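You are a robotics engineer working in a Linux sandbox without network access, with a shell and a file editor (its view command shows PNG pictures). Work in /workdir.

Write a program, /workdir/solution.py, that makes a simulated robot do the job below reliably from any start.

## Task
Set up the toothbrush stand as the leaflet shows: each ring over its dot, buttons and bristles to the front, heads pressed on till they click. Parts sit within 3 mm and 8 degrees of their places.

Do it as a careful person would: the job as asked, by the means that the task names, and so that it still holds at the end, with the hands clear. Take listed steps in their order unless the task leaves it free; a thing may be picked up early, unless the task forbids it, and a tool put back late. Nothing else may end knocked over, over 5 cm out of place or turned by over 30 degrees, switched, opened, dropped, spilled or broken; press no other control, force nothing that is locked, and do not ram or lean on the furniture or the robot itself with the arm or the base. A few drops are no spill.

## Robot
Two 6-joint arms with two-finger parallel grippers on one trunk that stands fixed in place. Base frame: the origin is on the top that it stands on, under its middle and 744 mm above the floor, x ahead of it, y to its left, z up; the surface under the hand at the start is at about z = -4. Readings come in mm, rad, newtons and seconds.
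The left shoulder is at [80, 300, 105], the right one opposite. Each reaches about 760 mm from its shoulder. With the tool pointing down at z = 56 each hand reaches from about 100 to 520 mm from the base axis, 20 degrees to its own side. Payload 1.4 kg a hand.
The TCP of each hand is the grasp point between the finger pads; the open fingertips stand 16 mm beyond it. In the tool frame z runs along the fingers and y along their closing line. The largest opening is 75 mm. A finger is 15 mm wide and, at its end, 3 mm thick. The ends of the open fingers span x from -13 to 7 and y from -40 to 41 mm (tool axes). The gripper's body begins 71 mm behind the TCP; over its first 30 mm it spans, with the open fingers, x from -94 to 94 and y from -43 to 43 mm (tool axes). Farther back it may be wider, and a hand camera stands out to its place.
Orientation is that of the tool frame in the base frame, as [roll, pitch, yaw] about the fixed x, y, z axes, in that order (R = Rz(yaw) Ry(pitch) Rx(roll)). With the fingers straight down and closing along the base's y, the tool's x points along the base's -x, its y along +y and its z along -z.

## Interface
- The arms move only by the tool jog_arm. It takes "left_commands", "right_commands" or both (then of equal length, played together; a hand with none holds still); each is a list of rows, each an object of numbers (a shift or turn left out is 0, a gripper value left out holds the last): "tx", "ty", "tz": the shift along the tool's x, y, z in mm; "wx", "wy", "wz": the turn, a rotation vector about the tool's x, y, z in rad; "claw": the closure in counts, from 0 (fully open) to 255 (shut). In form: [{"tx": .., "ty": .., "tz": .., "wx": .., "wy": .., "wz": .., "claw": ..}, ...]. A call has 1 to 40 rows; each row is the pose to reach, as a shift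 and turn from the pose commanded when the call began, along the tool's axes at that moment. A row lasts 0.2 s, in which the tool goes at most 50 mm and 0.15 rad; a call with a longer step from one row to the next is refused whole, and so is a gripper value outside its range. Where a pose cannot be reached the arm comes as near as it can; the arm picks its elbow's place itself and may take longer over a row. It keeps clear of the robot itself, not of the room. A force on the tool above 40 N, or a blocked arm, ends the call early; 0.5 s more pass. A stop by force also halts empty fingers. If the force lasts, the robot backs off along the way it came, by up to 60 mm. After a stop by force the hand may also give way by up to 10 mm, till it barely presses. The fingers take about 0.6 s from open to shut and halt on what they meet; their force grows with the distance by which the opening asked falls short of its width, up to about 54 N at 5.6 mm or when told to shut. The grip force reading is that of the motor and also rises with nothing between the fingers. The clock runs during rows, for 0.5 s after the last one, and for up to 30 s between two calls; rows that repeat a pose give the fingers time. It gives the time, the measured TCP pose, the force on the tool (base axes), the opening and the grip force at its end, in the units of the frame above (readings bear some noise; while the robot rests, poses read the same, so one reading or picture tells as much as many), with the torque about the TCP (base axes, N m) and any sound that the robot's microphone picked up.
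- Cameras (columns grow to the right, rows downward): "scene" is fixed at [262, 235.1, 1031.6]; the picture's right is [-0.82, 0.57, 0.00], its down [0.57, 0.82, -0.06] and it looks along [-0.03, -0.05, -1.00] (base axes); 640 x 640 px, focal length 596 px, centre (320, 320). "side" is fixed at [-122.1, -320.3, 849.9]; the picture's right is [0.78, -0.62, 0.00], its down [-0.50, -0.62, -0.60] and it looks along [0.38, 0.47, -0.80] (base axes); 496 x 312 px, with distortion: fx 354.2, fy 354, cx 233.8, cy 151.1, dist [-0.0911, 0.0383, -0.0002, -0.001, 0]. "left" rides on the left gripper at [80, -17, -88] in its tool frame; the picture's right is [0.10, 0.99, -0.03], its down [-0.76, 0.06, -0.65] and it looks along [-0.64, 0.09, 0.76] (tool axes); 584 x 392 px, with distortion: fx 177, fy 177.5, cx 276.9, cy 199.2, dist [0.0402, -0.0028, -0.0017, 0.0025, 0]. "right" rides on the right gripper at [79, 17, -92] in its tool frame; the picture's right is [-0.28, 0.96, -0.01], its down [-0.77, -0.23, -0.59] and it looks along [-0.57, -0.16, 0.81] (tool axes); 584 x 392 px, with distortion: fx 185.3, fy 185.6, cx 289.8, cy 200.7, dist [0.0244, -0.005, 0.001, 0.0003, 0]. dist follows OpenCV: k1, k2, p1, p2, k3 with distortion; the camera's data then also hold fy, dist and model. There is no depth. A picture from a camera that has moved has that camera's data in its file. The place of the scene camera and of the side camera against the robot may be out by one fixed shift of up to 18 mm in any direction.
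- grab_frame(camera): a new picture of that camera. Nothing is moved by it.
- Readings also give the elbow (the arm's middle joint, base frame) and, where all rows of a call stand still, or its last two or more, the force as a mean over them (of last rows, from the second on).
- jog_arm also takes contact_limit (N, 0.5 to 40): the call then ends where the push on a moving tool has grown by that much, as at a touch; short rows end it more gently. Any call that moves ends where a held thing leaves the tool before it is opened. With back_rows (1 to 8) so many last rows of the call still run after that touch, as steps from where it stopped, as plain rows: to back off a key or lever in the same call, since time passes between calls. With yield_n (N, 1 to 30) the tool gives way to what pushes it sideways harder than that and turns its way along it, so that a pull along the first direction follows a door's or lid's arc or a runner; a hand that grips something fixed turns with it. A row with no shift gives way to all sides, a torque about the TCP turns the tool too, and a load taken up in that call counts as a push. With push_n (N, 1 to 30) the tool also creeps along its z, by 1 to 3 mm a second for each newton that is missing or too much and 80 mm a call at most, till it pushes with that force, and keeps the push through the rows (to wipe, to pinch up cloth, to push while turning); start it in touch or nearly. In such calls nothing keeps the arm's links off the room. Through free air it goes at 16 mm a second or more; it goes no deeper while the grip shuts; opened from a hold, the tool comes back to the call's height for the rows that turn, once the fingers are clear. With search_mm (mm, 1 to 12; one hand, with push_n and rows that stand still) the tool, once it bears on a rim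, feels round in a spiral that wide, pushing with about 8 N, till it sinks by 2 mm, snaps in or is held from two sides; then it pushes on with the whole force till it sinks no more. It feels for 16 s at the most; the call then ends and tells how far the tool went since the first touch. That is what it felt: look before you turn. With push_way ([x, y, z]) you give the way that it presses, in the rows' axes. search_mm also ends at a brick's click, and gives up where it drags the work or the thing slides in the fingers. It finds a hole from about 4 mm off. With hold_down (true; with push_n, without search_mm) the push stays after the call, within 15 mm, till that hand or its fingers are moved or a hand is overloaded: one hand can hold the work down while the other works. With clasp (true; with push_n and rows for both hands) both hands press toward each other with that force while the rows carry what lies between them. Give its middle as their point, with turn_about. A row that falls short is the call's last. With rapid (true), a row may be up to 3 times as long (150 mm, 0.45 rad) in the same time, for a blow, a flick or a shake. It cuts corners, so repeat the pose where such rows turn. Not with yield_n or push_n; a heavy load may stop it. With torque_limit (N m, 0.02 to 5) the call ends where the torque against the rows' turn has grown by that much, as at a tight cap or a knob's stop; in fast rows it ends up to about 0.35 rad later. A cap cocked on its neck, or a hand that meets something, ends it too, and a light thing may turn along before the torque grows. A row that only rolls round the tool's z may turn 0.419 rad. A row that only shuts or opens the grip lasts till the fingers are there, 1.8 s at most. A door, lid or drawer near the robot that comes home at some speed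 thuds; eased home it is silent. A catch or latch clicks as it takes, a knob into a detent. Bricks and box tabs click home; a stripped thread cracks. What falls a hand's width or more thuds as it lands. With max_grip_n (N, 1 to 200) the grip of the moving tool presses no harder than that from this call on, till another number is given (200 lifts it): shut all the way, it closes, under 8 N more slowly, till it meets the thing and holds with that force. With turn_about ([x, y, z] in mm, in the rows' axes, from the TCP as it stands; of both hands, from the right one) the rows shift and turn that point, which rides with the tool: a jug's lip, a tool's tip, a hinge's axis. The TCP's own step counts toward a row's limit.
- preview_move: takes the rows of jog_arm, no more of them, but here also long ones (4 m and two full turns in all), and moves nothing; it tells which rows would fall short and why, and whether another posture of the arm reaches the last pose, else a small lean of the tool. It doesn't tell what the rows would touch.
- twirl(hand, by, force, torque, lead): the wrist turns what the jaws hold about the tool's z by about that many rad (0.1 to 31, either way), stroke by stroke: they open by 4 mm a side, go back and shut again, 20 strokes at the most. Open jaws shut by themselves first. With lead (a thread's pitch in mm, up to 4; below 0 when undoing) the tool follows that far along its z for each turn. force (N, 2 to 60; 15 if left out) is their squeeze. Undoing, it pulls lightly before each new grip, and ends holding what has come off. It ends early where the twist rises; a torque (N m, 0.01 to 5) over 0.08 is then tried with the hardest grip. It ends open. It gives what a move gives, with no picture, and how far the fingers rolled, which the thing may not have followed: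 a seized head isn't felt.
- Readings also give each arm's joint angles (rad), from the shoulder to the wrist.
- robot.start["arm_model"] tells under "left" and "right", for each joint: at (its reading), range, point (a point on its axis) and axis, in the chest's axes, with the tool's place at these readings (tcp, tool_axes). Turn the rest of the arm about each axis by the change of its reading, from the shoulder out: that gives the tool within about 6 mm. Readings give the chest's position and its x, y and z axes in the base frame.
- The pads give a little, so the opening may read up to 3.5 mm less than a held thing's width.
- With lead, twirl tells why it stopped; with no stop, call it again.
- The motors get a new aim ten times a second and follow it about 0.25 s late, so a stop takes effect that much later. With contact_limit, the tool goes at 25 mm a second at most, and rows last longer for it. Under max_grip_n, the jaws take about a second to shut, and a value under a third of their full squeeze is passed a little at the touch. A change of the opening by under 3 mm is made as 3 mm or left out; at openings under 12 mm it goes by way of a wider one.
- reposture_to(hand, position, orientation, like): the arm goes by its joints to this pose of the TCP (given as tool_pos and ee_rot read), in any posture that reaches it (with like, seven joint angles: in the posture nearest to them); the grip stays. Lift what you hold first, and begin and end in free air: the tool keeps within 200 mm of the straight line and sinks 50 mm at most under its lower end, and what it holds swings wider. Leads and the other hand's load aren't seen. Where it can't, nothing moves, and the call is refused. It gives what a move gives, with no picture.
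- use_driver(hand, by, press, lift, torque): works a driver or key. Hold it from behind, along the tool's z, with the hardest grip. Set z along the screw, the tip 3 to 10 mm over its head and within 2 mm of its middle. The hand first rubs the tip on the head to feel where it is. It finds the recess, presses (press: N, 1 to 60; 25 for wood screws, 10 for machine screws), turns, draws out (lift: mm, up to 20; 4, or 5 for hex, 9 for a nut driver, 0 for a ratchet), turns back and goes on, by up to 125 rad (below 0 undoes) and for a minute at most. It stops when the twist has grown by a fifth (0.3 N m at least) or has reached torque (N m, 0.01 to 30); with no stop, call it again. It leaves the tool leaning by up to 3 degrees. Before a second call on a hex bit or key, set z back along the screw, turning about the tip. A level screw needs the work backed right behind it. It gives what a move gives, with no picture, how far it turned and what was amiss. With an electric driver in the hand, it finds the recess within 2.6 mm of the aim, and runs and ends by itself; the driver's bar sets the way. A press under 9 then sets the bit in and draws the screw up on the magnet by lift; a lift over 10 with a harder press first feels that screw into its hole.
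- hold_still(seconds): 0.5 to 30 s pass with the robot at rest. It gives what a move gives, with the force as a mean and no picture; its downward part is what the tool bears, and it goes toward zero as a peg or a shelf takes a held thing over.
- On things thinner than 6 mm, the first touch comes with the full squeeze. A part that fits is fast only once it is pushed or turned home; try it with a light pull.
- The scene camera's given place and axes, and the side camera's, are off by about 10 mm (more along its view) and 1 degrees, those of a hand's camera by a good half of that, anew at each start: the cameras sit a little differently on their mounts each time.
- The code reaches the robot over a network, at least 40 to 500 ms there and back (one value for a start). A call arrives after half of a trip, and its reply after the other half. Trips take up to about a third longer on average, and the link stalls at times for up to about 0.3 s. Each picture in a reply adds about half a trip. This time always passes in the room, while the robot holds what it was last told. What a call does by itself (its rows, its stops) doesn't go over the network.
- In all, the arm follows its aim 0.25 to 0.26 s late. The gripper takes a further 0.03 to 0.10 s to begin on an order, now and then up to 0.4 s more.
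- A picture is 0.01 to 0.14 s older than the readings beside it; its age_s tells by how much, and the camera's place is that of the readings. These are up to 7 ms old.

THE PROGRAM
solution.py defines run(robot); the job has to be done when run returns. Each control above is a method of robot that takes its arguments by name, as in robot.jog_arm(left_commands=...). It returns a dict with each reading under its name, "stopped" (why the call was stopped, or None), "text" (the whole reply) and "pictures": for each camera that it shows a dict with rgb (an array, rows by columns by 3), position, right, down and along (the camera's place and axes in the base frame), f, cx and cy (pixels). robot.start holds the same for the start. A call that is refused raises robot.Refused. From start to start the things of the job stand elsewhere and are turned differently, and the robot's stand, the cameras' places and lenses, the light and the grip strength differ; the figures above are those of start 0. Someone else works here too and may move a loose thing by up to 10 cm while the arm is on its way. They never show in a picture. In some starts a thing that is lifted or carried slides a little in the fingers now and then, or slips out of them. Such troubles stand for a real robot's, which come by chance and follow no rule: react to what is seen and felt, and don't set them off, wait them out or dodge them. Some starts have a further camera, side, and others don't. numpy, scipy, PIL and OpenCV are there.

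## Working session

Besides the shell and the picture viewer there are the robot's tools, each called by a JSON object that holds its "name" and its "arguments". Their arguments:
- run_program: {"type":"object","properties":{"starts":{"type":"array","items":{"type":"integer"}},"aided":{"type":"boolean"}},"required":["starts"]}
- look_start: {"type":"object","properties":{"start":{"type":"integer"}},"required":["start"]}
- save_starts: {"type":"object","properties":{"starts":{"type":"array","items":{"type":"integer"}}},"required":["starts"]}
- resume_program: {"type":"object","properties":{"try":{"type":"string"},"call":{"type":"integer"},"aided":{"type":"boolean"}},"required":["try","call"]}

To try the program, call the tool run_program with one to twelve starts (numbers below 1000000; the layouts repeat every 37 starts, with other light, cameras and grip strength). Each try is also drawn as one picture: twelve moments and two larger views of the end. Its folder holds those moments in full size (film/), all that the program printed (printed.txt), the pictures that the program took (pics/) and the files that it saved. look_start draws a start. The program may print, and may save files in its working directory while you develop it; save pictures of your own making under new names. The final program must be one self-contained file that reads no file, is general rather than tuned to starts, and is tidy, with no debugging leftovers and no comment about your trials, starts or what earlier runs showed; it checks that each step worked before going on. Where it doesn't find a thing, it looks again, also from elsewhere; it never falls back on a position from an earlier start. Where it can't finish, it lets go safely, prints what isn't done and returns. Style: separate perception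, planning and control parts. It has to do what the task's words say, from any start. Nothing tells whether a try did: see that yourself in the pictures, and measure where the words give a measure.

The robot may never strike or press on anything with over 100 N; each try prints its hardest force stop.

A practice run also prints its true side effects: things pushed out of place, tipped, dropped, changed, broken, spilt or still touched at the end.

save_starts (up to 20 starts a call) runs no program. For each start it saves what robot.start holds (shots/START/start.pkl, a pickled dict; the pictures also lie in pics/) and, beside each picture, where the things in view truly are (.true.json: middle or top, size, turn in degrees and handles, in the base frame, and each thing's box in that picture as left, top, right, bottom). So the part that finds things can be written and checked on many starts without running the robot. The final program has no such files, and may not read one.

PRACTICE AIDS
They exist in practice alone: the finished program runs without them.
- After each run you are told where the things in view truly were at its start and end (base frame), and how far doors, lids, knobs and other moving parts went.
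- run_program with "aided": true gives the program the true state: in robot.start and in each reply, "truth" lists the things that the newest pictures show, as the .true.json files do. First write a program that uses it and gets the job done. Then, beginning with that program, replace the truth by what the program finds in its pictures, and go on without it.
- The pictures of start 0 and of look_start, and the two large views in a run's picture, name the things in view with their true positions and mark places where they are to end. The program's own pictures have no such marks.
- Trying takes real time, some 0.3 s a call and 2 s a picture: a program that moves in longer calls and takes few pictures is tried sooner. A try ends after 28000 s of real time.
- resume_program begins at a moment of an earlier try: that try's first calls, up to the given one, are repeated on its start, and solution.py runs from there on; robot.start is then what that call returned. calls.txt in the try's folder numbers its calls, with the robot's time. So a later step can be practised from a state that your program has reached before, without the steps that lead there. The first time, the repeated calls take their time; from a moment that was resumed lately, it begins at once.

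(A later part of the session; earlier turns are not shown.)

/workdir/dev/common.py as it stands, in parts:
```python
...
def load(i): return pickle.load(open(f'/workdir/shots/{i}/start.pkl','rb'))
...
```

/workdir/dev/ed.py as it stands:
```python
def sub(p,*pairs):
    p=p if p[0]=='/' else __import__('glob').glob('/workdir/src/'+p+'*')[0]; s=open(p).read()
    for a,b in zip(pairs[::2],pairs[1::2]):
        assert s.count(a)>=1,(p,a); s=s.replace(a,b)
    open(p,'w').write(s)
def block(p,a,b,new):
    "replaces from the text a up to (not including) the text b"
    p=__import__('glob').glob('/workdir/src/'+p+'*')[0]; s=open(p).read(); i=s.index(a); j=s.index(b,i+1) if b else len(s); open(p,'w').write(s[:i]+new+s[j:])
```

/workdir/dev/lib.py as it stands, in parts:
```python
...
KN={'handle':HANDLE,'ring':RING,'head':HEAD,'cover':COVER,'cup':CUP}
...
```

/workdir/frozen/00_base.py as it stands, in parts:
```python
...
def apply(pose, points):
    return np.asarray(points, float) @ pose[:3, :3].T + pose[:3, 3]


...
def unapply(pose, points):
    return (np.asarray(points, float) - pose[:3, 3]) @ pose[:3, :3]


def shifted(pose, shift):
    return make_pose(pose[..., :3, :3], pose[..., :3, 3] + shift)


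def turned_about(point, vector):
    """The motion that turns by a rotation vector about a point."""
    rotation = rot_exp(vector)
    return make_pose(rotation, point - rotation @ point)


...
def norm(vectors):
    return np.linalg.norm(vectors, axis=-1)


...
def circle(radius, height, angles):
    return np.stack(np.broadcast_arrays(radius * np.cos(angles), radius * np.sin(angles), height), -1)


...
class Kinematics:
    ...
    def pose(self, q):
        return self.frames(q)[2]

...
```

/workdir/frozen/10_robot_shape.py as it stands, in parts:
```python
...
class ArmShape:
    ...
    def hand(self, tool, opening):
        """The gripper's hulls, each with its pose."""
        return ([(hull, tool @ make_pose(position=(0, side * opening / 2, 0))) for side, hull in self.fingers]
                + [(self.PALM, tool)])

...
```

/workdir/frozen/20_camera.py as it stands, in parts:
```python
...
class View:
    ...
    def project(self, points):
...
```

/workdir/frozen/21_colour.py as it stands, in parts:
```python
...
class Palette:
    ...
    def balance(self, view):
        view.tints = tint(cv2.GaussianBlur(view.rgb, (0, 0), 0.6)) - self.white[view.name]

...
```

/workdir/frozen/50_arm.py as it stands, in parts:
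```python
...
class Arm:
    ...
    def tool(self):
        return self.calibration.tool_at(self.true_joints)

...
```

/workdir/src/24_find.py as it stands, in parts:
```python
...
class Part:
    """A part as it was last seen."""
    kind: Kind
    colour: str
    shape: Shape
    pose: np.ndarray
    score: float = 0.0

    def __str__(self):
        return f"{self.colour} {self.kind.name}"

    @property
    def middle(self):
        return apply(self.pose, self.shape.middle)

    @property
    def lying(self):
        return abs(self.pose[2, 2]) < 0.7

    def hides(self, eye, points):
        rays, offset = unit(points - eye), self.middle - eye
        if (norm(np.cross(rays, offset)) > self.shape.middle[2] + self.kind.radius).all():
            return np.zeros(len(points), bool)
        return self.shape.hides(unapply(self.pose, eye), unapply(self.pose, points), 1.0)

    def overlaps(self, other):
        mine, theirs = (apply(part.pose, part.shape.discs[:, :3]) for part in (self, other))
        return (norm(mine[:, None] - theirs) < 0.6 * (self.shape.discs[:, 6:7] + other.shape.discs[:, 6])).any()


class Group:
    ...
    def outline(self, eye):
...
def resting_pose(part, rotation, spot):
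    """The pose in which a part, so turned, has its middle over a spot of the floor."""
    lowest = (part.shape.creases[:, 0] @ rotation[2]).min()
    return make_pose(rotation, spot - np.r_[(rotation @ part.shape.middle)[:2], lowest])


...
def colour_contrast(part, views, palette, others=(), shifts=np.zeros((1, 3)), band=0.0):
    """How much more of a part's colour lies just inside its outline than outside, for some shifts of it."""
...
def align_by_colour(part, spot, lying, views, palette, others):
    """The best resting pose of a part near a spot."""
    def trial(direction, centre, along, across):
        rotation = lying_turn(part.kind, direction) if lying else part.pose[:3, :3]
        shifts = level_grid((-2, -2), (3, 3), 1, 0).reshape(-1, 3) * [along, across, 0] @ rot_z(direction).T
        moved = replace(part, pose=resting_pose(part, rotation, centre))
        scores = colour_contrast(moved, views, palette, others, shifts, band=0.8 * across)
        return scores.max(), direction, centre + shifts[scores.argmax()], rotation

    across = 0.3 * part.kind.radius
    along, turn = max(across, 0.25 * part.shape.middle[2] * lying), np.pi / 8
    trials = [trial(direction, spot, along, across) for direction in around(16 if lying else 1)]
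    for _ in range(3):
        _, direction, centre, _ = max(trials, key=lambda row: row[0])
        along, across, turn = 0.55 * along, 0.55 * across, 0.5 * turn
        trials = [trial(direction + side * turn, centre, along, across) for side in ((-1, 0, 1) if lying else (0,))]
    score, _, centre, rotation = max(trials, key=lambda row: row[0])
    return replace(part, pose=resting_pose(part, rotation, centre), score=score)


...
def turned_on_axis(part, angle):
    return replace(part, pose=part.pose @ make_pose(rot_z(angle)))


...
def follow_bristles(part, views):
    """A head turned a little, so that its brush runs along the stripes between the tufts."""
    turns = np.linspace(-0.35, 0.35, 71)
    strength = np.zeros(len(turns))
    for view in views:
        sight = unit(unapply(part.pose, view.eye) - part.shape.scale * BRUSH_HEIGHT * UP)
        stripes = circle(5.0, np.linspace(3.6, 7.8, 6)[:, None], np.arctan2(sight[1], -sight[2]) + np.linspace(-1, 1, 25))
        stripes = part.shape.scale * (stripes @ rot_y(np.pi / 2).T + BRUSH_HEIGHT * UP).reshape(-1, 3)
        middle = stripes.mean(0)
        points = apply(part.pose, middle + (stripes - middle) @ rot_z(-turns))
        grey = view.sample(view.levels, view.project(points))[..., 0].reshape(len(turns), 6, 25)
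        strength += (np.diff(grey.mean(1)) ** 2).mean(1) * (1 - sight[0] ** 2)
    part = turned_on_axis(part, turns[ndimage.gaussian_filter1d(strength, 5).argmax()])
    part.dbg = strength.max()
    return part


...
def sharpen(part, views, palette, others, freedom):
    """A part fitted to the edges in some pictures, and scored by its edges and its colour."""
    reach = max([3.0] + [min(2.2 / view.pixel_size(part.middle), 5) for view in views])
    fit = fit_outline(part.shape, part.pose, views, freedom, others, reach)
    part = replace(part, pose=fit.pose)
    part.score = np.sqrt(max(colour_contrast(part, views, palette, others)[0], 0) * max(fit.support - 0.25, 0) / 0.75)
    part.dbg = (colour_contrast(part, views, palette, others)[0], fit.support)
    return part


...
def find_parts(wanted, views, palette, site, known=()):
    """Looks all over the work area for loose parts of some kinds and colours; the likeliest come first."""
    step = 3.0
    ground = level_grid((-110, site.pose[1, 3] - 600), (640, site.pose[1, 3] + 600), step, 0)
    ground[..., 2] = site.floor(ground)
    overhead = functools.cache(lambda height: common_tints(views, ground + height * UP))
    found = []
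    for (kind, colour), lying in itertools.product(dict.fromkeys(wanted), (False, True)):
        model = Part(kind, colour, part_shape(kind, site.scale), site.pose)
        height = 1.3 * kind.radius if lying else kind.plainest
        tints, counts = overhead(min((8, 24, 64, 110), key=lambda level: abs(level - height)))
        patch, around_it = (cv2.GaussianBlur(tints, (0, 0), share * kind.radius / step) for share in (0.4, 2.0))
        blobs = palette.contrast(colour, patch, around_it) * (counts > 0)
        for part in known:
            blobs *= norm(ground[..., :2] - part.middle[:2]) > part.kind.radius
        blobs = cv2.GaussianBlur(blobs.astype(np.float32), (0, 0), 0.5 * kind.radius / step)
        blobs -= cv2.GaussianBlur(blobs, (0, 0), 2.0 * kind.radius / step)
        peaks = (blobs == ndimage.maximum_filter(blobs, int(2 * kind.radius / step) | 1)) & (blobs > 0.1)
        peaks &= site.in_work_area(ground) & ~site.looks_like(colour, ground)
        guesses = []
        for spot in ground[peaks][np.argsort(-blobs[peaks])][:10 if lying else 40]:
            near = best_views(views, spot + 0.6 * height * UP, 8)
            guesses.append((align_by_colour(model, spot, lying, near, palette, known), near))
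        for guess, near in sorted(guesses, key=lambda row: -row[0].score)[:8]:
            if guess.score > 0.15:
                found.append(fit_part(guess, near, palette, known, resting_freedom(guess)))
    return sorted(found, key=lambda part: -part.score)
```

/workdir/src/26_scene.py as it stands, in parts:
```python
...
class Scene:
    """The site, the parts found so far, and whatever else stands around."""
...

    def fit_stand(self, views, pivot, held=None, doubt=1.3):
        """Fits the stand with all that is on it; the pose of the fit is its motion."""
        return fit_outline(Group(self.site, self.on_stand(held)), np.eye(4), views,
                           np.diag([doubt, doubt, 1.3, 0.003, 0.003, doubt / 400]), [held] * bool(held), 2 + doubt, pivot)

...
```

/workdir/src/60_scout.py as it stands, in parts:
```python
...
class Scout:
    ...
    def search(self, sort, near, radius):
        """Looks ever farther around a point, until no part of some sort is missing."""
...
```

```bash
cd /workdir && sed -i 's/,fr,4)/,fr)/' dev/t70.py && cd dev && for k in handle head cup cover ring; do echo == $k; timeout 500 python t70.py $k | cut -c1-130 | tail -14; done
```

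```text
== handle
23t4 hover 183 still t 1 (0.1 -0.1 t0) nom 0.68 0.31 (-0.4 -0.7 t0) best 0.78 0.28 (0.8 -6.3 t2)
23t4 hover 234 still t 0 (0.3 -0.8 t0) nom 0.78 0.47 (-0.0 0.3 t1) best 0.81 0.39 (0.7 -5.7 t5)
23t4 hover 258 still t 1 (-2.0 -0.1 t0) nom 0.78 0.41 (-1.0 -1.1 t0) best 0.85 0.28 (-2.1 -17.8 t1)
23t4 hover 304 MOVED t 50 (48.5 43.8 t3) nom 0.49 0.15 (48.5 44.1 t3) best 0.58 0.23 (43.2 19.9 t12)
24t0 hover 130 still t 1 (-0.5 -0.3 t1) nom 0.72 0.36 (-0.4 0.6 t1) best 0.76 0.30 (0.6 -18.9 t3)
24t1 hover 210 still t 1 (0.2 0.2 t1) nom 0.90 0.48 (-0.1 -0.4 t1) best 0.92 0.41 (0.3 -4.3 t1)
25t2 hover 122 still t 2 (0.8 -1.0 t1) nom 0.60 0.55 (-0.6 -0.5 t1) best 0.78 0.29 (-1.1 -3.9 t5)
25t4 hover 120 still t 1 (-0.1 -0.4 t1) nom 0.62 0.28 (-1.7 0.5 t1) best 0.80 0.29 (-0.1 -5.7 t4)
25t4 hover 158 MOVED t 10 (16.1 29.2 t3) nom 0.49 0.08 (16.1 28.3 t4) best 0.66 0.08 (15.4 -1.5 t4)
25t4 jam 161 MOVED t 16 (17.9 27.5 t1) nom 0.41 0.09 (17.8 27.2 t1) best 0.58 0.10 (12.1 4.0 t15)
25t4 jam 168 MOVED t 22 (21.3 27.0 t1) nom 0.49 0.14 (21.3 25.8 t2) best 0.55 0.13 (18.2 -2.7 t3)
25t4 jam 175 MOVED t 32 (25.7 24.0 t1) nom 0.39 0.12 (25.2 24.0 t1) best 0.51 0.27 (18.1 -4.1 t13)
25t7 hover 161 still t 1 (-0.8 -1.0 t1) nom 0.77 0.46 (-0.8 -1.7 t1) best 0.80 0.44 (-0.8 -7.5 t1)
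96 min [ 0.6   0.26 -2.03 -2.04 -4.31 -1.91] mean [ 0.84  0.46  0.28  0.41 -0.28  0.2 ] sd [0.08 0.11 0.99 1.05 1.28 0.82]
== head
21t2 hover 716 still t 1 (-1.6 -0.8 t1) nom 0.36 0.59 (-1.5 -0.3 t1) best 0.74 0.42 (-2.5 -12.5 t14)
24t0 hover 371 MOVED t 13 (7.0 27.1 t1) nom 0.44 0.28 (7.0 26.5 t1) best 0.80 0.65 (8.2 -3.0 t7)
24t0 jam 381 MOVED t 17 (6.0 25.7 t4) nom 0.71 0.20 (5.9 25.5 t4) best 0.78 0.71 (5.5 1.8 t3)
24t0 jam 392 MOVED t 17 (5.1 23.9 t4) nom 0.62 0.30 (5.1 23.4 t4) best 0.81 0.69 (5.1 -0.4 t4)
24t0 jam 403 MOVED t 16 (3.6 24.9 t2) nom 0.62 0.31 (3.6 24.8 t2) best 0.80 0.57 (3.8 0.5 t3)
24t0 hover 500 still t 4 (-1.3 1.0 t2) nom 0.62 0.45 (-1.5 3.0 t3) best 0.86 0.59 (-1.3 -28.1 t3)
24t0 hover 728 MOVED t 5 (1.8 14.5 t2) nom 0.64 0.27 (2.1 14.7 t4) best 0.89 0.50 (1.4 -9.6 t3)
24t1 hover 683 still t 1 (1.7 2.1 t0) nom 0.51 0.52 (1.5 2.0 t1) best 0.90 0.50 (0.2 -3.8 t10)
24t5 hover 368 still t 2 (-0.9 -0.6 t0) nom 0.86 0.41 (-0.3 0.2 t1) best 0.88 0.67 (-3.9 -0.2 t12)
24t7 hover 337 still t 1 (-0.6 -2.1 t1) nom 0.85 0.33 (-0.5 -1.0 t1) best 0.85 0.37 (3.1 -2.2 t12)
25t4 hover 1202 still t 1 (0.1 -1.8 t1) nom 0.85 0.00 (0.3 -1.3 t1) best 0.82 0.55 (0.3 -33.8 t1)
25t9 hover 306 still t 0 (0.1 -0.7 t0) nom 0.66 0.17 (1.2 -1.0 t1) best 0.71 0.24 (0.1 -19.8 t7)
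51 min [ 0.36  0.   -2.07 -1.89 -1.88 -2.13] mean [0.86 0.3  0.44 0.71 0.42 0.02] sd [0.15 0.23 1.46 1.52 0.72 0.76]
== cup
24t7 hover 573 still t 2 (-1.0 -0.2 t0) nom 0.53 0.73 (-0.2 -0.1 t0) best 0.64 0.82 (1.0 0.3 t3)
25t0 hover 605 still t 2 (0.8 1.1 t1) nom 0.59 0.64 (0.2 0.9 t2) best 0.67 0.50 (4.0 2.3 t6)
25t2 hover 743 still t 2 (-0.9 0.2 t1) nom 0.54 0.68 (-1.2 0.5 t2) best 0.61 0.64 (4.3 -3.8 t9)
25t7 hover 741 MOVED t 6 (3.9 4.1 t0) nom 0.53 0.58 (1.7 5.0 t0) best 0.77 0.82 (1.5 -1.3 t3)
25t7 jam 749 MOVED t 6 (4.6 4.4 t0) nom 0.49 0.59 (2.4 4.5 t1) best 0.71 0.80 (2.7 -1.9 t3)
25t7 jam 760 MOVED t 6 (3.6 4.1 t0) nom 0.41 0.63 (3.1 3.5 t0) best 0.55 0.75 (-0.2 -0.1 t6)
25t7 jam 767 MOVED t 6 (3.5 3.5 t0) nom 0.45 0.57 (3.1 3.0 t0) best 0.59 0.67 (0.3 -0.8 t6)
25t7 jam 857 MOVED t 6 (-4.0 -1.7 t1) nom 0.43 0.30 (-3.9 -2.6 t1) best 0.82 0.65 (0.3 -0.2 t8)
25t7 jam 866 MOVED t 9 (-5.3 -3.2 t0) nom 0.43 0.22 (-4.7 -3.9 t1) best 0.91 0.68 (0.3 -0.6 t11)
25t7 jam 877 MOVED t 11 (-5.2 -3.7 t0) nom 0.35 0.17 (-5.2 -5.5 t1) best 0.86 0.66 (0.3 -0.7 t13)
25t9 jam 828 MOVED t 7 (3.9 -0.9 t0) nom 0.39 0.56 (3.7 -2.9 t1) best 0.62 0.70 (-0.4 -0.2 t9)
25t9 jam 840 MOVED t 14 (9.4 -2.0 t0) nom 0.46 0.56 (7.4 -2.5 t3) best 0.62 0.64 (1.8 -0.4 t15)
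25t9 jam 979 still t 3 (-1.1 0.1 t1) nom 0.83 0.73 (-1.9 0.6 t0) best 0.89 0.74 (-0.6 0.6 t4)
37 min [ 0.48  0.51 -3.3  -2.51 -2.25 -2.14] mean [ 0.79  0.72  0.2   0.33 -0.11 -0.09] sd [0.14 0.07 1.22 1.17 1.27 0.73]
== cover
2120 hover 459 still t 0 (-0.6 -0.1 t0) nom 0.95 0.49 (-1.7 1.4 t3) best 0.98 0.51 (0.7 0.3 t5)
2120 hover 519 still t 1 (-1.6 0.7 t1) nom 0.96 0.70 (-2.7 1.3 t2) best 0.98 0.67 (-0.4 0.3 t5)
24t3 hover 420 still t 0 (-0.0 -2.2 t0) nom 1.00 0.71 (0.6 -1.6 t3) best 1.00 0.74 (-0.8 -0.5 t4)
24t5 hover 517 still t 0 (-0.5 -0.2 t0) nom 0.68 0.62 (-1.4 1.0 t4) best 0.90 0.68 (0.9 0.2 t6)
25t0 hover 532 still t 1 (1.1 -0.6 t1) nom 0.83 0.71 (0.6 0.9 t1) best 0.92 0.62 (0.6 -1.0 t12)
25t2 hover 597 MOVED t 179 (1.8 5.9 t0) nom 0.55 0.48 (1.7 5.4 t1) best 0.86 0.87 (1.8 2.5 t10)
25t2 jam 607 MOVED t 179 (1.7 5.2 t0) nom 0.38 0.40 (1.7 6.1 t1) best 0.84 0.84 (2.2 1.6 t1)
25t2 jam 618 MOVED t 179 (1.9 5.2 t0) nom 0.46 0.45 (2.1 4.8 t0) best 0.92 0.87 (2.1 1.3 t4)
25t2 jam 629 MOVED t 179 (1.9 5.1 t0) nom 0.36 0.44 (1.6 5.2 t0) best 0.75 0.72 (2.2 1.4 t4)
25t3 hover 456 still t 0 (-0.5 -1.5 t0) nom 0.98 0.69 (0.7 -1.0 t3) best 1.00 0.72 (-0.6 0.1 t4)
25t4 hover 1246 still t 1 (0.4 -3.0 t1) nom 0.83 0.56 (0.8 -3.9 t4) best 0.93 0.75 (1.3 -2.0 t5)
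25t7 hover 703 still t 1 (0.7 -3.3 t0) nom 0.74 0.50 (0.7 -3.8 t3) best 0.88 0.63 (1.4 -1.9 t5)
25t9 hover 447 still t 0 (-1.9 -0.2 t0) nom 0.98 0.76 (-2.3 0.8 t1) best 0.98 0.77 (-0.5 -0.1 t5)
38 min [ 0.68  0.44 -2.33 -3.09 -2.11 -0.95] mean [ 0.92  0.71 -0.02 -0.12 -0.49  0.56] sd [0.09 0.15 1.29 1.5  0.96 0.65]
== ring
21t9 hover 434 MOVED t 6 (1.0 1.1 t6) nom 1.00 0.67 (0.5 0.3 t7) best 1.00 0.72 (0.2 0.3 t4)
24t1 jam 584 MOVED t 24 (-1.1 -1.2 t4) nom 0.40 0.26 (-0.9 -1.2 t5) best 0.73 0.73 (-2.0 -0.4 t12)
24t1 jam 592 MOVED t 27 (-0.4 -1.9 t3) nom 0.60 0.18 (-0.7 -2.4 t2) best 0.60 0.18 (-0.7 -2.4 t2)
24t1 jam 600 MOVED t 22 (-0.7 -2.1 t5) nom 0.69 0.32 (-0.8 -2.6 t4) best 0.74 0.26 (-0.3 -2.1 t11)
25t7 hover 248 still t 1 (0.4 -0.1 t1) nom 0.88 0.82 (-0.5 -0.7 t1) best 0.95 0.96 (-0.2 -4.1 t4)
43 min [ 0.84  0.34 -3.25 -3.17 -0.89 -1.33] mean [ 0.98  0.81 -0.09 -0.44 -0.31 -0.05] sd [0.03 0.15 1.14 1.17 0.25 0.58]
```

```bash
cd /workdir && cat src/00_base.py | sed -n 1,110p; grep -n "def \|class " src/20_camera.py src/21_colour.py
```

```text
"""Sets up the toothbrush stand: handles, rings, heads, covers and cups, in the leaflet's order.

Lengths are in mm and angles in rad. A pose is a 4x4 matrix in the base frame.
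"""
import contextlib
import copy
import functools
import itertools
import re
from dataclasses import dataclass, replace

import cv2
import numpy as np
from scipy import ndimage, stats
from scipy.linalg import block_diag
from scipy.sparse import coo_matrix
from scipy.sparse.csgraph import connected_components, dijkstra
from scipy.spatial import ConvexHull
from scipy.spatial.transform import Rotation

HANDS = ("left", "right")
UP = np.array([0.0, 0.0, 1.0])
CHANCE = np.random.default_rng(0)


class Trouble(Exception):
    """A step did not work out."""


# ======================================================================================
# Geometry
# ======================================================================================

def axis_turn(axis, angle):
    """Rotation matrices about a coordinate axis; the angle may be an array."""
    angle = np.asarray(angle, float)
    i, j = (axis + 1) % 3, (axis + 2) % 3
    out = np.zeros(angle.shape + (3, 3))
    out[..., axis, axis] = 1
    out[..., i, i] = out[..., j, j] = np.cos(angle)
    out[..., j, i] = np.sin(angle)
    out[..., i, j] = -np.sin(angle)
    return out


def rot_x(angle):
    return axis_turn(0, angle)


def rot_y(angle):
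    return axis_turn(1, angle)


def rot_z(angle):
    return axis_turn(2, angle)


def rot_exp(vector):
    return Rotation.from_rotvec(np.array(vector, float)).as_matrix()


def rot_log(matrix):
    return Rotation.from_matrix(matrix).as_rotvec()


def make_pose(rotation=np.eye(3), position=(0, 0, 0)):
    rotation, position = np.asarray(rotation), np.asarray(position, float)
    out = np.zeros(np.broadcast_shapes(rotation.shape[:-2], position.shape[:-1]) + (4, 4))
    out[..., :3, :3], out[..., :3, 3], out[..., 3, 3] = rotation, position, 1
    return out


def invert(pose):
    return np.linalg.inv(pose)


def apply(pose, points):
    return np.asarray(points, float) @ pose[:3, :3].T + pose[:3, 3]


def apply_all(poses, points):
    """A cloud of points under each of several poses."""
    return np.float32(points) @ np.float32(poses[:, :3, :3]).swapaxes(1, 2) + np.float32(poses[:, None, :3, 3])


def unapply(pose, points):
    return (np.asarray(points, float) - pose[:3, 3]) @ pose[:3, :3]


def shifted(pose, shift):
    return make_pose(pose[..., :3, :3], pose[..., :3, 3] + shift)


def turned_about(point, vector):
    """The motion that turns by a rotation vector about a point."""
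    rotation = rot_exp(vector)
    return make_pose(rotation, point - rotation @ point)


def blend(first, second, shares):
    """Poses on the straight way between two poses."""
    shares = np.asarray(shares, float)[:, None]
    turn = rot_log(first[:3, :3].T @ second[:3, :3])
    return make_pose(first[:3, :3] @ rot_exp(shares * turn),
                     first[:3, 3] + shares * (second[:3, 3] - first[:3, 3]))


def norm(vectors):
    return np.linalg.norm(vectors, axis=-1)

src/20_camera.py:7:class View:
src/20_camera.py:10:    def __init__(self, name, picture):
src/20_camera.py:24:    def eye(self):
src/20_camera.py:27:    def project(self, points):
src/20_camera.py:40:    def straighten(self, pixels):
src/20_camera.py:46:    def rays(self, pixels):
src/20_camera.py:50:    def on_level(self, pixels, height):
src/20_camera.py:54:    def shows(self, pixels, margin=2):
src/20_camera.py:59:    def lookup(self, image, pixels):
src/20_camera.py:64:    def sample(image, pixels, method=cv2.INTER_CUBIC):
src/20_camera.py:69:    def levels(self):
src/20_camera.py:73:    def outline_mask(self, clouds):
src/20_camera.py:82:    def block(self, clouds, margin):
src/20_camera.py:85:    def pixel_size(self, point):
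src/20_camera.py:90:class Posture:
src/20_camera.py:96:class ArmCalibration:
src/20_camera.py:111:    def __init__(self, kinematics, mount):
src/20_camera.py:121:    def mount(self):
src/20_camera.py:125:    def sag(self):
src/20_camera.py:129:    def foot(self):
src/20_camera.py:134:    def joint_terms(self, posture):
src/20_camera.py:138:    def true_joints(self, posture):
src/20_camera.py:141:    def tool_at(self, joints):
src/20_camera.py:144:    def joints_for(self, tool):
src/20_camera.py:147:    def motor_joints(self, joints):
src/20_camera.py:150:    def slack(self, joints):
src/20_camera.py:153:    def camera_with_slopes(self, posture, scatter):
src/20_camera.py:166:def match_features(views):
src/20_camera.py:189:def link_tracks(views, features, pairs, tolerance):
src/20_camera.py:215:def adjust_bundle(views, calibrations, sightings, track, places, scatter, first_width):
src/20_camera.py:263:def calibrate_arms(views, calibrations):
src/21_colour.py:7:def tint(rgb):
src/21_colour.py:13:class Palette:
src/21_colour.py:23:    def __init__(self, views, shapes):
src/21_colour.py:34:    def balance(self, view):
src/21_colour.py:37:    def likeness(self, name, tints):
src/21_colour.py:45:    def contrast(self, name, inside, outside):
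src/21_colour.py:61:def level_grid(low, high, step, height):
src/21_colour.py:67:def common_tints(views, points):
```

```bash
cd /workdir && python - <<'E'
import glob,re,collections,numpy as np
D=collections.defaultdict(list)
for f in sorted(glob.glob('runs/02[1-5]*/log.txt')):
    g=None
    for l in open(f):
        w=l.split()
        if len(w)>2 and w[1]=='gripped': g=float(w[2]); wd=float(w[3])
        if len(w)>2 and w[1]=='hover':
            try: o=float(w[-1])
            except: continue
            D[w[3]].append(g-o); m=re.search(r'\{.*\}',l)
            if abs(g-o)>.5: print(f[5:16],w[0],w[3],wd,g,o,m and m[0])
for k,v in D.items(): print(k,len(v),np.percentile(v,[0,5,50,95]).round(2))
E
grep -n "728 hover" runs/024_start0/log.txt | cut -c1-150; grep -n "dy-\?1[0-9][0-9]" runs/025*/log.txt | grep head | grep found | cut -c1-140 | head -5
```

```text
021_start2/ 211 handle 26.01 23.3 21.3 {d[-1.8  3.  26.5] dy13 t6}
021_start4/ 92 handle 25.13 20.4 19.6 {d[ 0.9 -1.6 21. ] dy4 t0}
021_start4/ 196 handle 25.13 20.4 19.6 {d[-2.5  3.1 19.9] dy4 t11}
021_start9/ 122 handle 25.63 22.0 20.1 {d[-1.5 -6.  29.3] dy4 t20}
023_start4/ 304 handle 25.16 21.7 7.3 {d[ -2.5 -49.9  45.3] dy31 t50}
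024_start0/ 371 head 14.78 13.6 12.6 {d[ 1.9  5.8 28.6] dy-2 t13}
024_start0/ 728 head 14.95 13.3 11.9 {d[-3.1 -0.2 16. ] dy4 t5}
025_start2/ 743 cup 50.01 49.5 48.8 {d[1.9 1.1 1.7] t2}
025_start4/ 158 handle 25.16 22.4 20.6 {d[ -2.3 -14.6  30.7] dy6 t10}
025_start4/ 1080 ring 19.24 19.0 18.3 {d[-0.  -0.1  2.2] t1}
025_start9/ 710 cup 49.24 48.7 48.0 {d[-1.9 -0.9  2.2] t1}
handle 104 [0.   0.   0.   0.75]
ring 43 [0.   0.   0.   0.28]
head 51 [0.  0.  0.  0.4]
cover 39 [-0.2  0.   0.   0. ]
cup 33 [-0.3  -0.2   0.    0.46]
299:728 hover white head [ 228 -145   59] y-172 t2 s0.88 {d[-3.1 -0.2 16. ] dy4 t5} 11.90
runs/025_start7/log.txt:257:450    found white head [ 286 -145   43] y166 t0 s0.59 {d[0.6 0.6 1. ] dy-106 t0}
```

```bash
cd /workdir/dev && cat > t75.py <<'E'
from harness import *
D=pickle.load(open('/tmp/hand.pkl','rb')); ims=[]
for run,l,n,v,pal,p,O,t in D:
    if p.kind.name!='handle' or l!='hover' or not 10<(p.middle-t['centre'])[2]<40: continue
    im=cv2.resize(v.rgb[...,::-1].copy(),None,fx=3,fy=3,interpolation=cv2.INTER_CUBIC)
    pts=apply(p.pose,p.shape.outline(unapply(p.pose,v.eye))[0])
    for q in v.project(pts)*3+1: cv2.circle(im,tuple(map(int,q)),1,(0,0,255),-1)
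    c=v.project(np.array(t['centre'],float))*3; cv2.circle(im,tuple(map(int,c)),3,(0,255,0),-1)
    x,y=map(int,c); im=cv2.copyMakeBorder(im,400,400,400,400,0); ims.append(im[y+400-330:y+400+170,x+400-170:x+400+170])
    print(run,n,'mid in tool',unapply(v.tool,p.middle).round(),'true',unapply(v.tool,t['centre']).round(),'axis',(p.pose[:3,2]@v.tool[:3,:3]).round(2),t['tilt'])
cv2.imwrite('../pics/a.png',np.hstack(ims))
E
python t75.py
```

```text
021_start2 211 mid in tool [ 3.  0. 20.] true [ 7. -1. 47.] axis [-0.21  0.   -0.98] 6
021_start4 92 mid in tool [ 7.  0. 19.] true [17.  0. 37.] axis [-0.41  0.   -0.91] 0
021_start4 196 mid in tool [ 7.  0. 19.] true [12. -1. 39.] axis [-0.41  0.   -0.91] 11
021_start4 446 mid in tool [ 5.  0. 18.] true [10.  0. 31.] axis [-0.41 -0.   -0.91] 8
021_start4 560 mid in tool [ 6.  0. 18.] true [ 5. -1. 30.] axis [-0.41 -0.   -0.91] 10
021_start9 122 mid in tool [-1.  0. 21.] true [-12.   1.  48.] axis [ 0.11 -0.   -0.99] 20
025_start4 158 mid in tool [-1.  0.  6.] true [27. -1. 26.] axis [-0.41 -0.   -0.91] 10
```

View /workdir/pics/a.png

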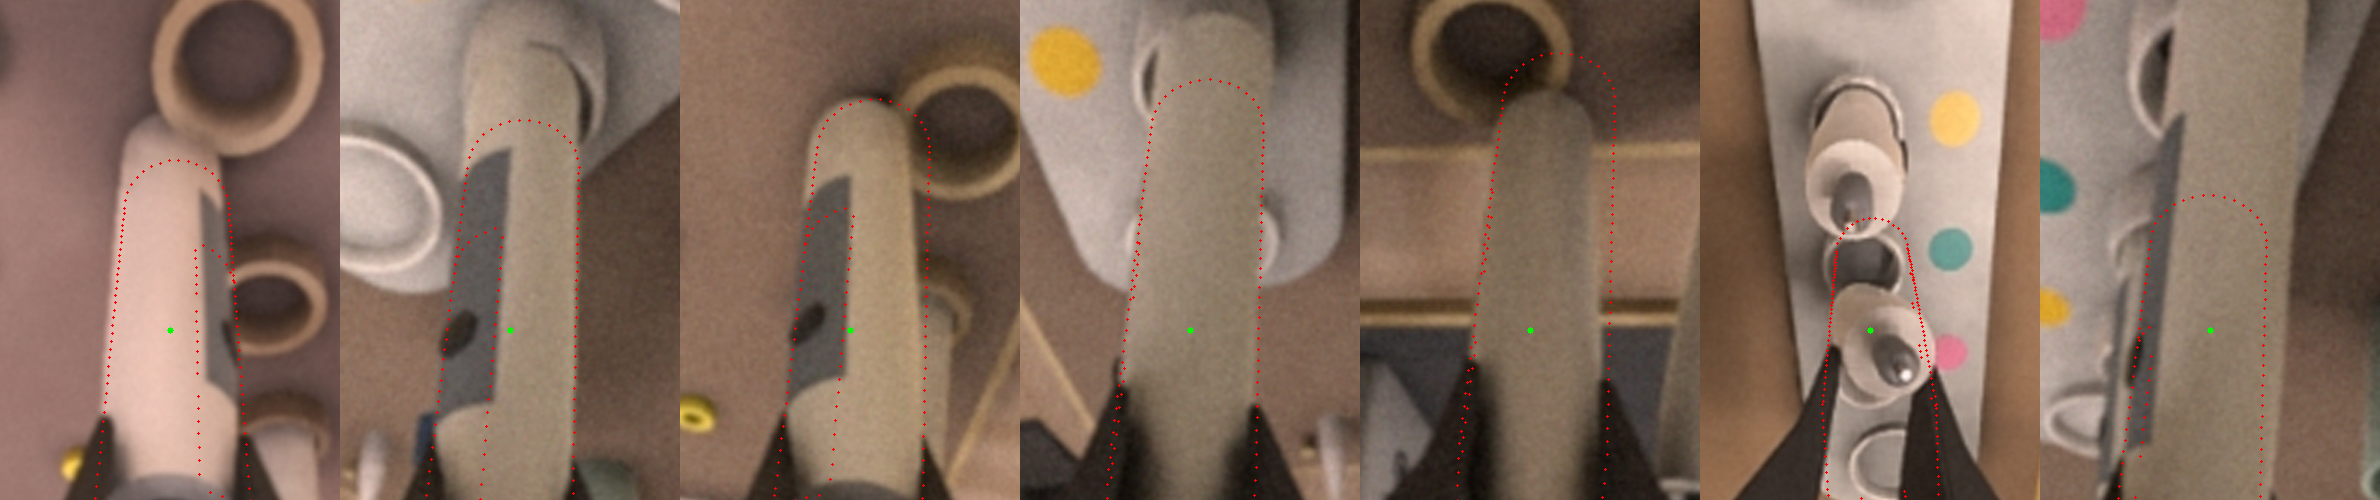

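```bash
cd /workdir/dev && python - <<'E'
from ed import *
sub('24','''    score: float = 0.0
''','''    contrast: float = 0.0
    support: float = 0.0
''','''    @property
    def middle(self):
        return apply(self.pose, self.shape.middle)
''','''    @property
    def score(self):
        return np.sqrt(max(self.contrast, 0) * max(self.support - 0.25, 0) / 0.75)

    @property
    def middle(self):
        return apply(self.pose, self.shape.middle)
''','''    """A part as it was last seen."""''','''    """A part as it was last seen, with how well its colour stood out and the share of its outline that lay on edges."""''',
'''    score, _, centre, rotation = max(trials, key=lambda row: row[0])
    return replace(part, pose=resting_pose(part, rotation, centre), score=score)''','''    contrast, _, centre, rotation = max(trials, key=lambda row: row[0])
    return replace(part, pose=resting_pose(part, rotation, centre), contrast=contrast)''',
'''    part = replace(part, pose=fit.pose)
    part.score = np.sqrt(max(colour_contrast(part, views, palette, others)[0], 0) * max(fit.support - 0.25, 0) / 0.75)
    part.dbg = (colour_contrast(part, views, palette, others)[0], fit.support)
    return part''','''    part = replace(part, pose=fit.pose, support=fit.support)
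    return replace(part, contrast=colour_contrast(part, views, palette, others)[0])''',
'''key=lambda row: -row[0].score)[:8]:
            if guess.score > 0.15:''','''key=lambda row: -row[0].contrast)[:8]:
            if guess.contrast > 0.15:''',
'''    part = turned_on_axis(part, turns[ndimage.gaussian_filter1d(strength, 5).argmax()])
    part.dbg = strength.max()
    return part''','''    return turned_on_axis(part, turns[ndimage.gaussian_filter1d(strength, 5).argmax()])''')
sub('26','''    def fit_stand(self''','''    def fit_in_hand(self, part, view, pivot, slides, swings):
        """The best fit of a held part that has slid down by one of some ways, and swung about the pads."""
        hinge, others = view.tool[:3, 1], self.others(part)
        freedom = np.c_[np.r_[2 * UP, 0, 0, 0], np.r_[np.cross(hinge, UP), 0, 0, 0],
                        0.03 * np.r_[np.cross(hinge, part.middle - pivot), hinge]]
        fits = [(sharpen(replace(part, pose=turned_about(pivot, swing * hinge) @ shifted(part.pose, -slide * UP)),
                         [view], self.palette, others, freedom), swing) for slide in slides for swing in swings]
        return max(fits, key=lambda row: row[0].support + 0.4 * row[0].contrast - 0.2 * abs(row[1]))[0]

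    def fit_stand(self''')
E
grep -n "\.score *=\|\.score,\|score=" ../src/*.py
cat > t70.py <<'E'
from harness import *
D=pickle.load(open('/tmp/hand.pkl','rb')); ok=[]
for run,l,n,v,pal,p,O,t in D:
    if p.kind.name not in sys.argv[1]: continue
    pal.balance(v); v.doubt=.5; p=replace(p,kind=KN[p.kind.name]); y=v.tool[:3,1]; side=np.cross(y,UP)
    piv=apply(p.pose,unapply(p.pose,apply(v.tool,[0,0,{'cup':0,'handle':6}.get(p.kind.name,10)]))*UP); g=np.array([-1,0,1.5]); e0=p.middle-t['centre']-g
    if not 9<e0[2]<40: continue
    S=Scene.__new__(Scene); S.parts=O; S.palette=pal; t0=time.time()
    a=S.fit_in_hand(p,v,piv,[0],[0]); b=S.fit_in_hand(p,v,piv,np.arange(14,35,5),np.arange(-.35,.36,.07))
    f=lambda q:'%.2f %.2f (%.1f %.1f t%.0f)'%(q.support,q.contrast,(q.middle-t['centre']-g)@side,(q.middle-t['centre']-g)[2],np.degrees(np.arccos(q.pose[2,2])))
    print(run[1:3]+run[-2:],l,n,p.kind.name,'t',t['tilt'],f(a),'|',f(b),'%.1fs'%(time.time()-t0))
E
python t70.py handle,head
```

```text
../src/60_scout.py:136:        part.pose, part.score = shifted(fresh.pose, 0.3 * shift * (norm(shift) < 3)), fresh.score
21t2 jam 128 handle t 1 0.61 0.46 (-1.4 11.3 t2) | 0.72 0.40 (0.7 -2.7 t4) 1.2s
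21t2 jam 136 handle t 1 0.57 0.36 (-0.1 24.3 t1) | 0.71 0.43 (-1.8 -0.6 t5) 1.2s
21t2 jam 145 handle t 0 0.55 0.41 (-1.4 24.5 t0) | 0.62 0.49 (-0.7 11.6 t1) 1.3s
21t2 hover 211 handle t 6 0.26 0.58 (-3.2 24.5 t6) | 0.51 0.47 (0.4 -2.3 t10) 1.1s
21t2 jam 221 handle t 9 0.36 0.44 (-4.9 19.3 t5) | 0.57 0.46 (0.5 -4.6 t10) 1.1s
21t2 jam 232 handle t 12 0.36 0.19 (-7.5 20.2 t2) | 0.44 0.41 (2.3 -1.5 t19) 1.1s
21t2 jam 243 handle t 33 0.42 0.04 (-15.8 19.7 t2) | 0.43 0.19 (-7.5 6.2 t14) 1.1s
21t4 hover 92 handle t 0 0.59 0.23 (2.0 20.0 t1) | 0.79 0.23 (1.3 0.6 t2) 1.2s
21t4 jam 103 handle t 4 0.55 0.14 (3.0 18.7 t4) | 0.82 0.25 (2.6 -1.7 t1) 1.1s
21t4 jam 115 handle t 3 0.55 0.18 (3.3 18.7 t0) | 0.84 0.21 (0.7 -0.9 t1) 1.1s
21t4 jam 125 handle t 1 0.70 0.35 (1.4 18.1 t1) | 0.90 0.30 (1.3 -1.5 t2) 1.1s
21t4 hover 196 handle t 11 0.52 0.23 (-1.7 18.3 t3) | 0.71 0.17 (5.4 -2.1 t11) 1.3s
21t4 jam 206 handle t 13 0.46 0.18 (8.6 12.6 t10) | 0.50 0.28 (12.5 -16.8 t14) 1.3s
21t4 jam 228 handle t 21 0.53 0.15 (14.7 7.8 t7) | 0.82 0.27 (-1.4 -12.5 t17) 1.2s
21t4 hover 446 handle t 8 0.55 0.33 (-1.0 11.9 t2) | 0.73 0.42 (-3.9 -11.5 t6) 1.1s
21t4 jam 456 handle t 8 0.63 0.24 (-2.2 10.5 t1) | 0.88 0.23 (-3.9 -8.6 t2) 1.0s
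21t4 jam 467 handle t 8 0.52 0.22 (-1.8 9.7 t1) | 0.85 0.34 (-4.0 -2.0 t5) 1.1s
21t4 jam 478 handle t 7 0.68 0.28 (-3.3 10.0 t1) | 0.86 0.33 (-5.3 -13.1 t3) 1.1s
21t9 hover 122 handle t 20 0.51 0.25 (-5.5 26.3 t1) | 0.62 0.31 (-9.6 -0.9 t8) 1.0s
21t9 jam 132 handle t 31 0.35 0.18 (-9.7 22.9 t9) | 0.64 0.21 (-0.4 -4.9 t3) 1.0s
21t9 jam 143 handle t 32 0.43 0.21 (-9.8 21.5 t9) | 0.67 0.18 (-2.1 10.5 t8) 1.0s
21t9 jam 154 handle t 33 0.44 0.23 (-9.7 20.6 t6) | 0.63 0.32 (-4.5 -9.3 t1) 1.1s
24t0 hover 371 head t 13 0.48 0.28 (6.4 26.5 t1) | 0.80 0.62 (7.2 -1.4 t5) 1.0s
24t0 jam 381 head t 17 0.67 0.20 (4.0 25.4 t4) | 0.85 0.66 (3.9 2.1 t4) 1.0s
24t0 jam 392 head t 17 0.62 0.30 (3.6 23.4 t4) | 0.85 0.67 (3.7 -0.1 t4) 1.0s
24t0 jam 403 head t 16 0.62 0.31 (2.7 24.8 t2) | 0.78 0.60 (2.9 0.7 t3) 1.0s
24t0 hover 728 head t 5 0.63 0.25 (2.3 14.0 t4) | 0.82 0.56 (0.8 -19.4 t2) 0.7s
25t4 hover 158 handle t 10 0.52 0.05 (14.7 28.5 t4) | 0.68 0.25 (3.7 -4.4 t15) 1.3s
25t4 jam 161 handle t 16 0.37 0.09 (18.0 27.2 t1) | 0.65 0.16 (9.3 5.0 t19) 1.3s
25t4 jam 168 handle t 22 0.49 0.15 (20.9 25.8 t2) | 0.68 0.29 (12.8 9.5 t17) 1.4s
25t4 jam 175 handle t 32 0.39 0.12 (25.6 24.0 t1) | 0.64 0.37 (12.7 -6.6 t22) 1.4s
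```

```bash
cd /workdir/dev && python - <<'E'
from ed import *
block('26','''        freedom = np.c_[np.r_[2 * UP, 0''','''        fits = [(sharpen(replace(part, pose=turned''','''        turns = (0.03 * hinge, 0.015 * np.cross(hinge, UP), 0.1 * part.kind.keyed * part.pose[:3, 2])
        freedom = np.column_stack([np.eye(6, 3) * [1, 1, 2]]
                                  + [np.r_[np.cross(turn, part.middle - pivot), turn] for turn in turns])
''')
E
python t70.py handle,head | awk '$6<19'
```

```text
21t2 jam 128 handle t 1 0.84 0.39 (-1.1 11.0 t2) | 0.75 0.42 (-0.3 -2.1 t5) 1.3s
21t2 jam 136 handle t 1 0.66 0.37 (0.3 24.2 t1) | 0.81 0.37 (1.3 0.3 t0) 1.2s
21t2 jam 145 handle t 0 0.66 0.42 (-1.1 24.9 t1) | 0.88 0.36 (-1.2 -0.5 t0) 1.1s
21t2 hover 211 handle t 6 0.77 0.53 (-3.1 24.4 t5) | 0.77 0.57 (-2.2 0.2 t6) 1.1s
21t2 jam 221 handle t 9 0.82 0.63 (-5.2 19.2 t5) | 0.90 0.55 (-2.7 -5.1 t8) 1.1s
21t2 jam 232 handle t 12 0.42 0.31 (-7.7 20.4 t3) | 0.65 0.45 (0.4 -4.8 t14) 1.1s
21t4 hover 92 handle t 0 0.72 0.26 (1.0 20.0 t1) | 0.92 0.26 (0.5 0.3 t1) 1.2s
21t4 jam 103 handle t 4 0.56 0.27 (2.9 18.7 t2) | 0.86 0.29 (-1.0 -0.8 t6) 1.1s
21t4 jam 115 handle t 3 0.74 0.19 (3.0 18.6 t1) | 0.90 0.22 (1.8 -1.6 t4) 1.1s
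21t4 jam 125 handle t 1 0.73 0.33 (1.5 18.8 t0) | 0.92 0.29 (1.7 -1.9 t1) 1.1s
21t4 hover 196 handle t 11 0.70 0.24 (-2.1 18.4 t5) | 0.92 0.29 (1.6 0.8 t9) 1.2s
21t4 jam 206 handle t 13 0.59 0.29 (8.5 12.6 t9) | 0.65 0.24 (3.0 -1.5 t7) 1.2s
21t4 hover 446 handle t 8 0.62 0.27 (-1.5 12.0 t2) | 0.84 0.34 (-2.3 -2.6 t5) 1.1s
21t4 jam 456 handle t 8 0.64 0.23 (-2.7 10.5 t1) | 0.91 0.27 (-3.7 -3.7 t4) 1.0s
21t4 jam 467 handle t 8 0.61 0.20 (-2.5 10.4 t2) | 0.91 0.24 (-3.4 -3.9 t5) 1.0s
21t4 jam 478 handle t 7 0.74 0.20 (-3.3 9.8 t1) | 0.94 0.30 (-4.6 -1.9 t5) 1.0s
24t0 hover 371 head t 13 0.58 0.06 (6.3 27.0 t1) | 0.87 0.71 (7.2 -1.5 t6) 1.0s
24t0 jam 381 head t 17 0.75 0.20 (4.1 25.4 t4) | 0.84 0.67 (4.3 0.9 t8) 0.9s
24t0 jam 392 head t 17 0.62 0.30 (3.6 23.4 t4) | 0.82 0.64 (7.0 -9.0 t17) 0.9s
24t0 jam 403 head t 16 0.70 0.34 (2.7 24.8 t2) | 0.82 0.51 (5.9 -8.2 t17) 1.0s
24t0 hover 728 head t 5 0.70 0.37 (2.4 14.4 t4) | 0.88 0.69 (0.0 0.3 t8) 0.6s
25t4 hover 158 handle t 10 0.61 0.09 (14.5 29.8 t3) | 0.94 0.21 (3.2 -3.1 t12) 1.2s
25t4 jam 161 handle t 16 0.49 0.12 (17.9 28.7 t1) | 0.73 0.22 (15.7 -7.1 t4) 1.2s
```

```bash
cd /workdir/dev && cat > t76.py <<'E'
from harness import *
D=pickle.load(open('/tmp/hand.pkl','rb')); G={}
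for run,l,n,v,pal,p,O,t in D:
    if p.kind.name not in sys.argv[1] or t['tilt']>90: continue
    pal.balance(v); v.doubt=.5; p=replace(p,kind=KN[p.kind.name]); y=v.tool[:3,1]; side=np.cross(y,UP)
    piv=apply(p.pose,unapply(p.pose,apply(v.tool,[0,0,{'cup':0,'handle':6}.get(p.kind.name,10)]))*UP); g=np.array([-1,0,1.5]); e0=p.middle-t['centre']-g
    moved=norm(e0)>4.5 or t['tilt']>4
    if moved and p.kind.keyed: continue
    S=Scene.__new__(Scene); S.parts=O; S.palette=pal
    a=S.fit_in_hand(p,v,piv,[0],[0]); b=S.fit_in_hand(p,v,piv,np.arange(-4,17,4),np.arange(-.35,.36,.07)); gain=b.support+b.contrast-a.support-a.contrast
    f=lambda q:'%.2f %.2f (%.1f %.1f t%.0f)'%(q.support,q.contrast,(q.middle-t['centre']-g)@side,(q.middle-t['centre']-g)[2],np.degrees(np.arccos(q.pose[2,2])))
    if moved or gain>.22: print(run[1:3]+run[-2:],l,n,p.kind.name,'MOVED'*moved,'t',t['tilt'],'gain %.2f'%gain,f(a),'|',f(b))
    if not moved: G.setdefault(p.kind.name,[]).append(gain)
    v.tints=None; v.__dict__.pop('levels')
for k,g in G.items(): print(k,len(g),np.percentile(g,[50,90,100]).round(2))
E
sed -i "s/'MOVED'\*moved/'MOVED'*int(moved)/" t76.py; (python t76.py handle,ring > /tmp/a.txt &  python t76.py head,cup,cover > /tmp/b.txt; wait); cat /tmp/a.txt /tmp/b.txt
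```

```text
21t4 hover 924 handle  t 3 gain 0.23 0.72 0.50 (3.6 -1.4 t2) | 0.81 0.63 (2.5 -0.3 t3)
21t9 hover 434 ring MOVED t 6 gain 0.05 1.00 0.69 (0.4 0.3 t7) | 1.00 0.75 (0.2 0.3 t4)
23t4 hover 209 handle  t 0 gain 0.24 0.93 0.34 (0.1 -1.2 t1) | 0.97 0.54 (-0.5 1.9 t2)
24t1 jam 584 ring MOVED t 24 gain 1.21 0.48 0.13 (-1.0 -1.8 t4) | 0.93 0.89 (-2.3 0.3 t19)
24t1 jam 592 ring MOVED t 27 gain 0.57 0.60 0.18 (-0.5 -2.6 t3) | 0.61 0.74 (-2.0 -1.1 t19)
24t1 jam 600 ring MOVED t 22 gain 0.02 0.52 0.37 (-0.4 -2.4 t4) | 0.91 0.00 (-0.5 1.8 t3)
handle 96 [0.02 0.11 0.24]
ring 43 [0.   0.07 0.11]
2120 hover 334 head  t 0 gain 0.27 0.87 0.55 (1.7 0.2 t2) | 0.95 0.74 (-1.3 -9.2 t21)
21t4 hover 1507 cup MOVED t 18 gain 0.87 0.30 0.45 (8.5 -3.7 t2) | 0.98 0.65 (1.7 -0.3 t17)
21t9 hover 593 cup MOVED t 5 gain 0.00 0.86 0.68 (1.7 1.0 t5) | 0.86 0.68 (1.7 1.0 t5)
21t9 jam 635 cup MOVED t 5 gain -0.00 0.99 0.70 (1.1 0.6 t5) | 0.99 0.70 (1.1 0.6 t5)
21t9 jam 645 cup MOVED t 16 gain 0.82 0.34 0.49 (9.0 -3.6 t2) | 0.92 0.73 (2.2 -0.5 t18)
24t0 hover 500 head  t 4 gain 0.83 0.59 0.44 (-1.3 1.7 t3) | 0.98 0.89 (-2.8 0.4 t4)
24t1 hover 683 head  t 1 gain 0.35 0.72 0.38 (0.9 2.0 t2) | 0.98 0.47 (1.9 -1.0 t1)
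24t3 hover 368 head  t 1 gain 0.27 0.85 0.41 (1.1 -1.6 t2) | 0.95 0.57 (-0.4 -1.6 t5)
25t2 hover 345 head  t 0 gain 0.29 0.91 0.00 (0.9 -1.1 t1) | 0.96 0.24 (5.3 -2.1 t12)
25t2 hover 778 cup  t 1 gain 0.23 0.57 0.66 (0.6 1.3 t0) | 0.79 0.67 (1.3 0.5 t1)
25t4 hover 1115 head  t 1 gain 0.50 0.88 0.00 (3.1 -1.7 t0) | 0.93 0.44 (-0.4 -1.6 t8)
25t4 jam 1145 head  t 1 gain 0.57 0.93 0.00 (3.1 -1.4 t0) | 1.00 0.51 (4.8 -1.6 t4)
25t4 jam 1157 head  t 1 gain 0.61 0.87 0.00 (3.3 -1.0 t0) | 0.94 0.54 (5.3 -1.4 t4)
25t4 hover 1246 cover  t 1 gain 0.36 0.74 0.60 (0.8 -3.7 t2) | 0.93 0.77 (1.2 -2.0 t5)
25t7 jam 550 head  t 1 gain 0.31 0.94 0.00 (1.5 -1.4 t1) | 1.00 0.26 (3.0 -1.3 t3)
25t7 hover 703 cover  t 1 gain 0.45 0.71 0.45 (0.5 -3.7 t3) | 0.82 0.79 (0.4 -2.6 t8)
25t7 hover 741 cup MOVED t 6 gain 0.60 0.55 0.59 (1.2 5.4 t0) | 0.90 0.83 (0.8 0.0 t5)
25t7 jam 749 cup MOVED t 6 gain 0.51 0.56 0.58 (1.6 4.9 t2) | 0.81 0.84 (1.5 0.2 t5)
25t7 jam 760 cup MOVED t 6 gain 0.53 0.42 0.65 (3.1 3.4 t0) | 0.77 0.84 (1.5 -1.0 t5)
25t7 jam 767 cup MOVED t 6 gain 0.40 0.59 0.59 (1.1 4.1 t2) | 0.84 0.74 (0.5 -0.6 t6)
25t7 jam 857 cup MOVED t 6 gain 0.75 0.53 0.29 (-3.6 -1.8 t0) | 0.90 0.68 (0.0 1.6 t7)
25t7 jam 866 cup MOVED t 9 gain 0.99 0.47 0.18 (-4.4 -4.8 t1) | 0.96 0.68 (-0.0 -0.1 t11)
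25t7 jam 877 cup MOVED t 11 gain 0.98 0.35 0.21 (-5.1 -5.9 t0) | 0.90 0.65 (0.4 -0.9 t13)
25t9 jam 828 cup MOVED t 7 gain 0.13 0.79 0.57 (2.6 -2.3 t3) | 0.79 0.69 (-0.7 0.2 t9)
25t9 jam 840 cup MOVED t 14 gain 0.46 0.50 0.55 (7.2 -2.3 t3) | 0.85 0.66 (0.7 -0.0 t19)
head 51 [0.09 0.31 0.83]
cover 38 [0.   0.1  0.45]
cup 37 [0.03 0.1  0.23]
```

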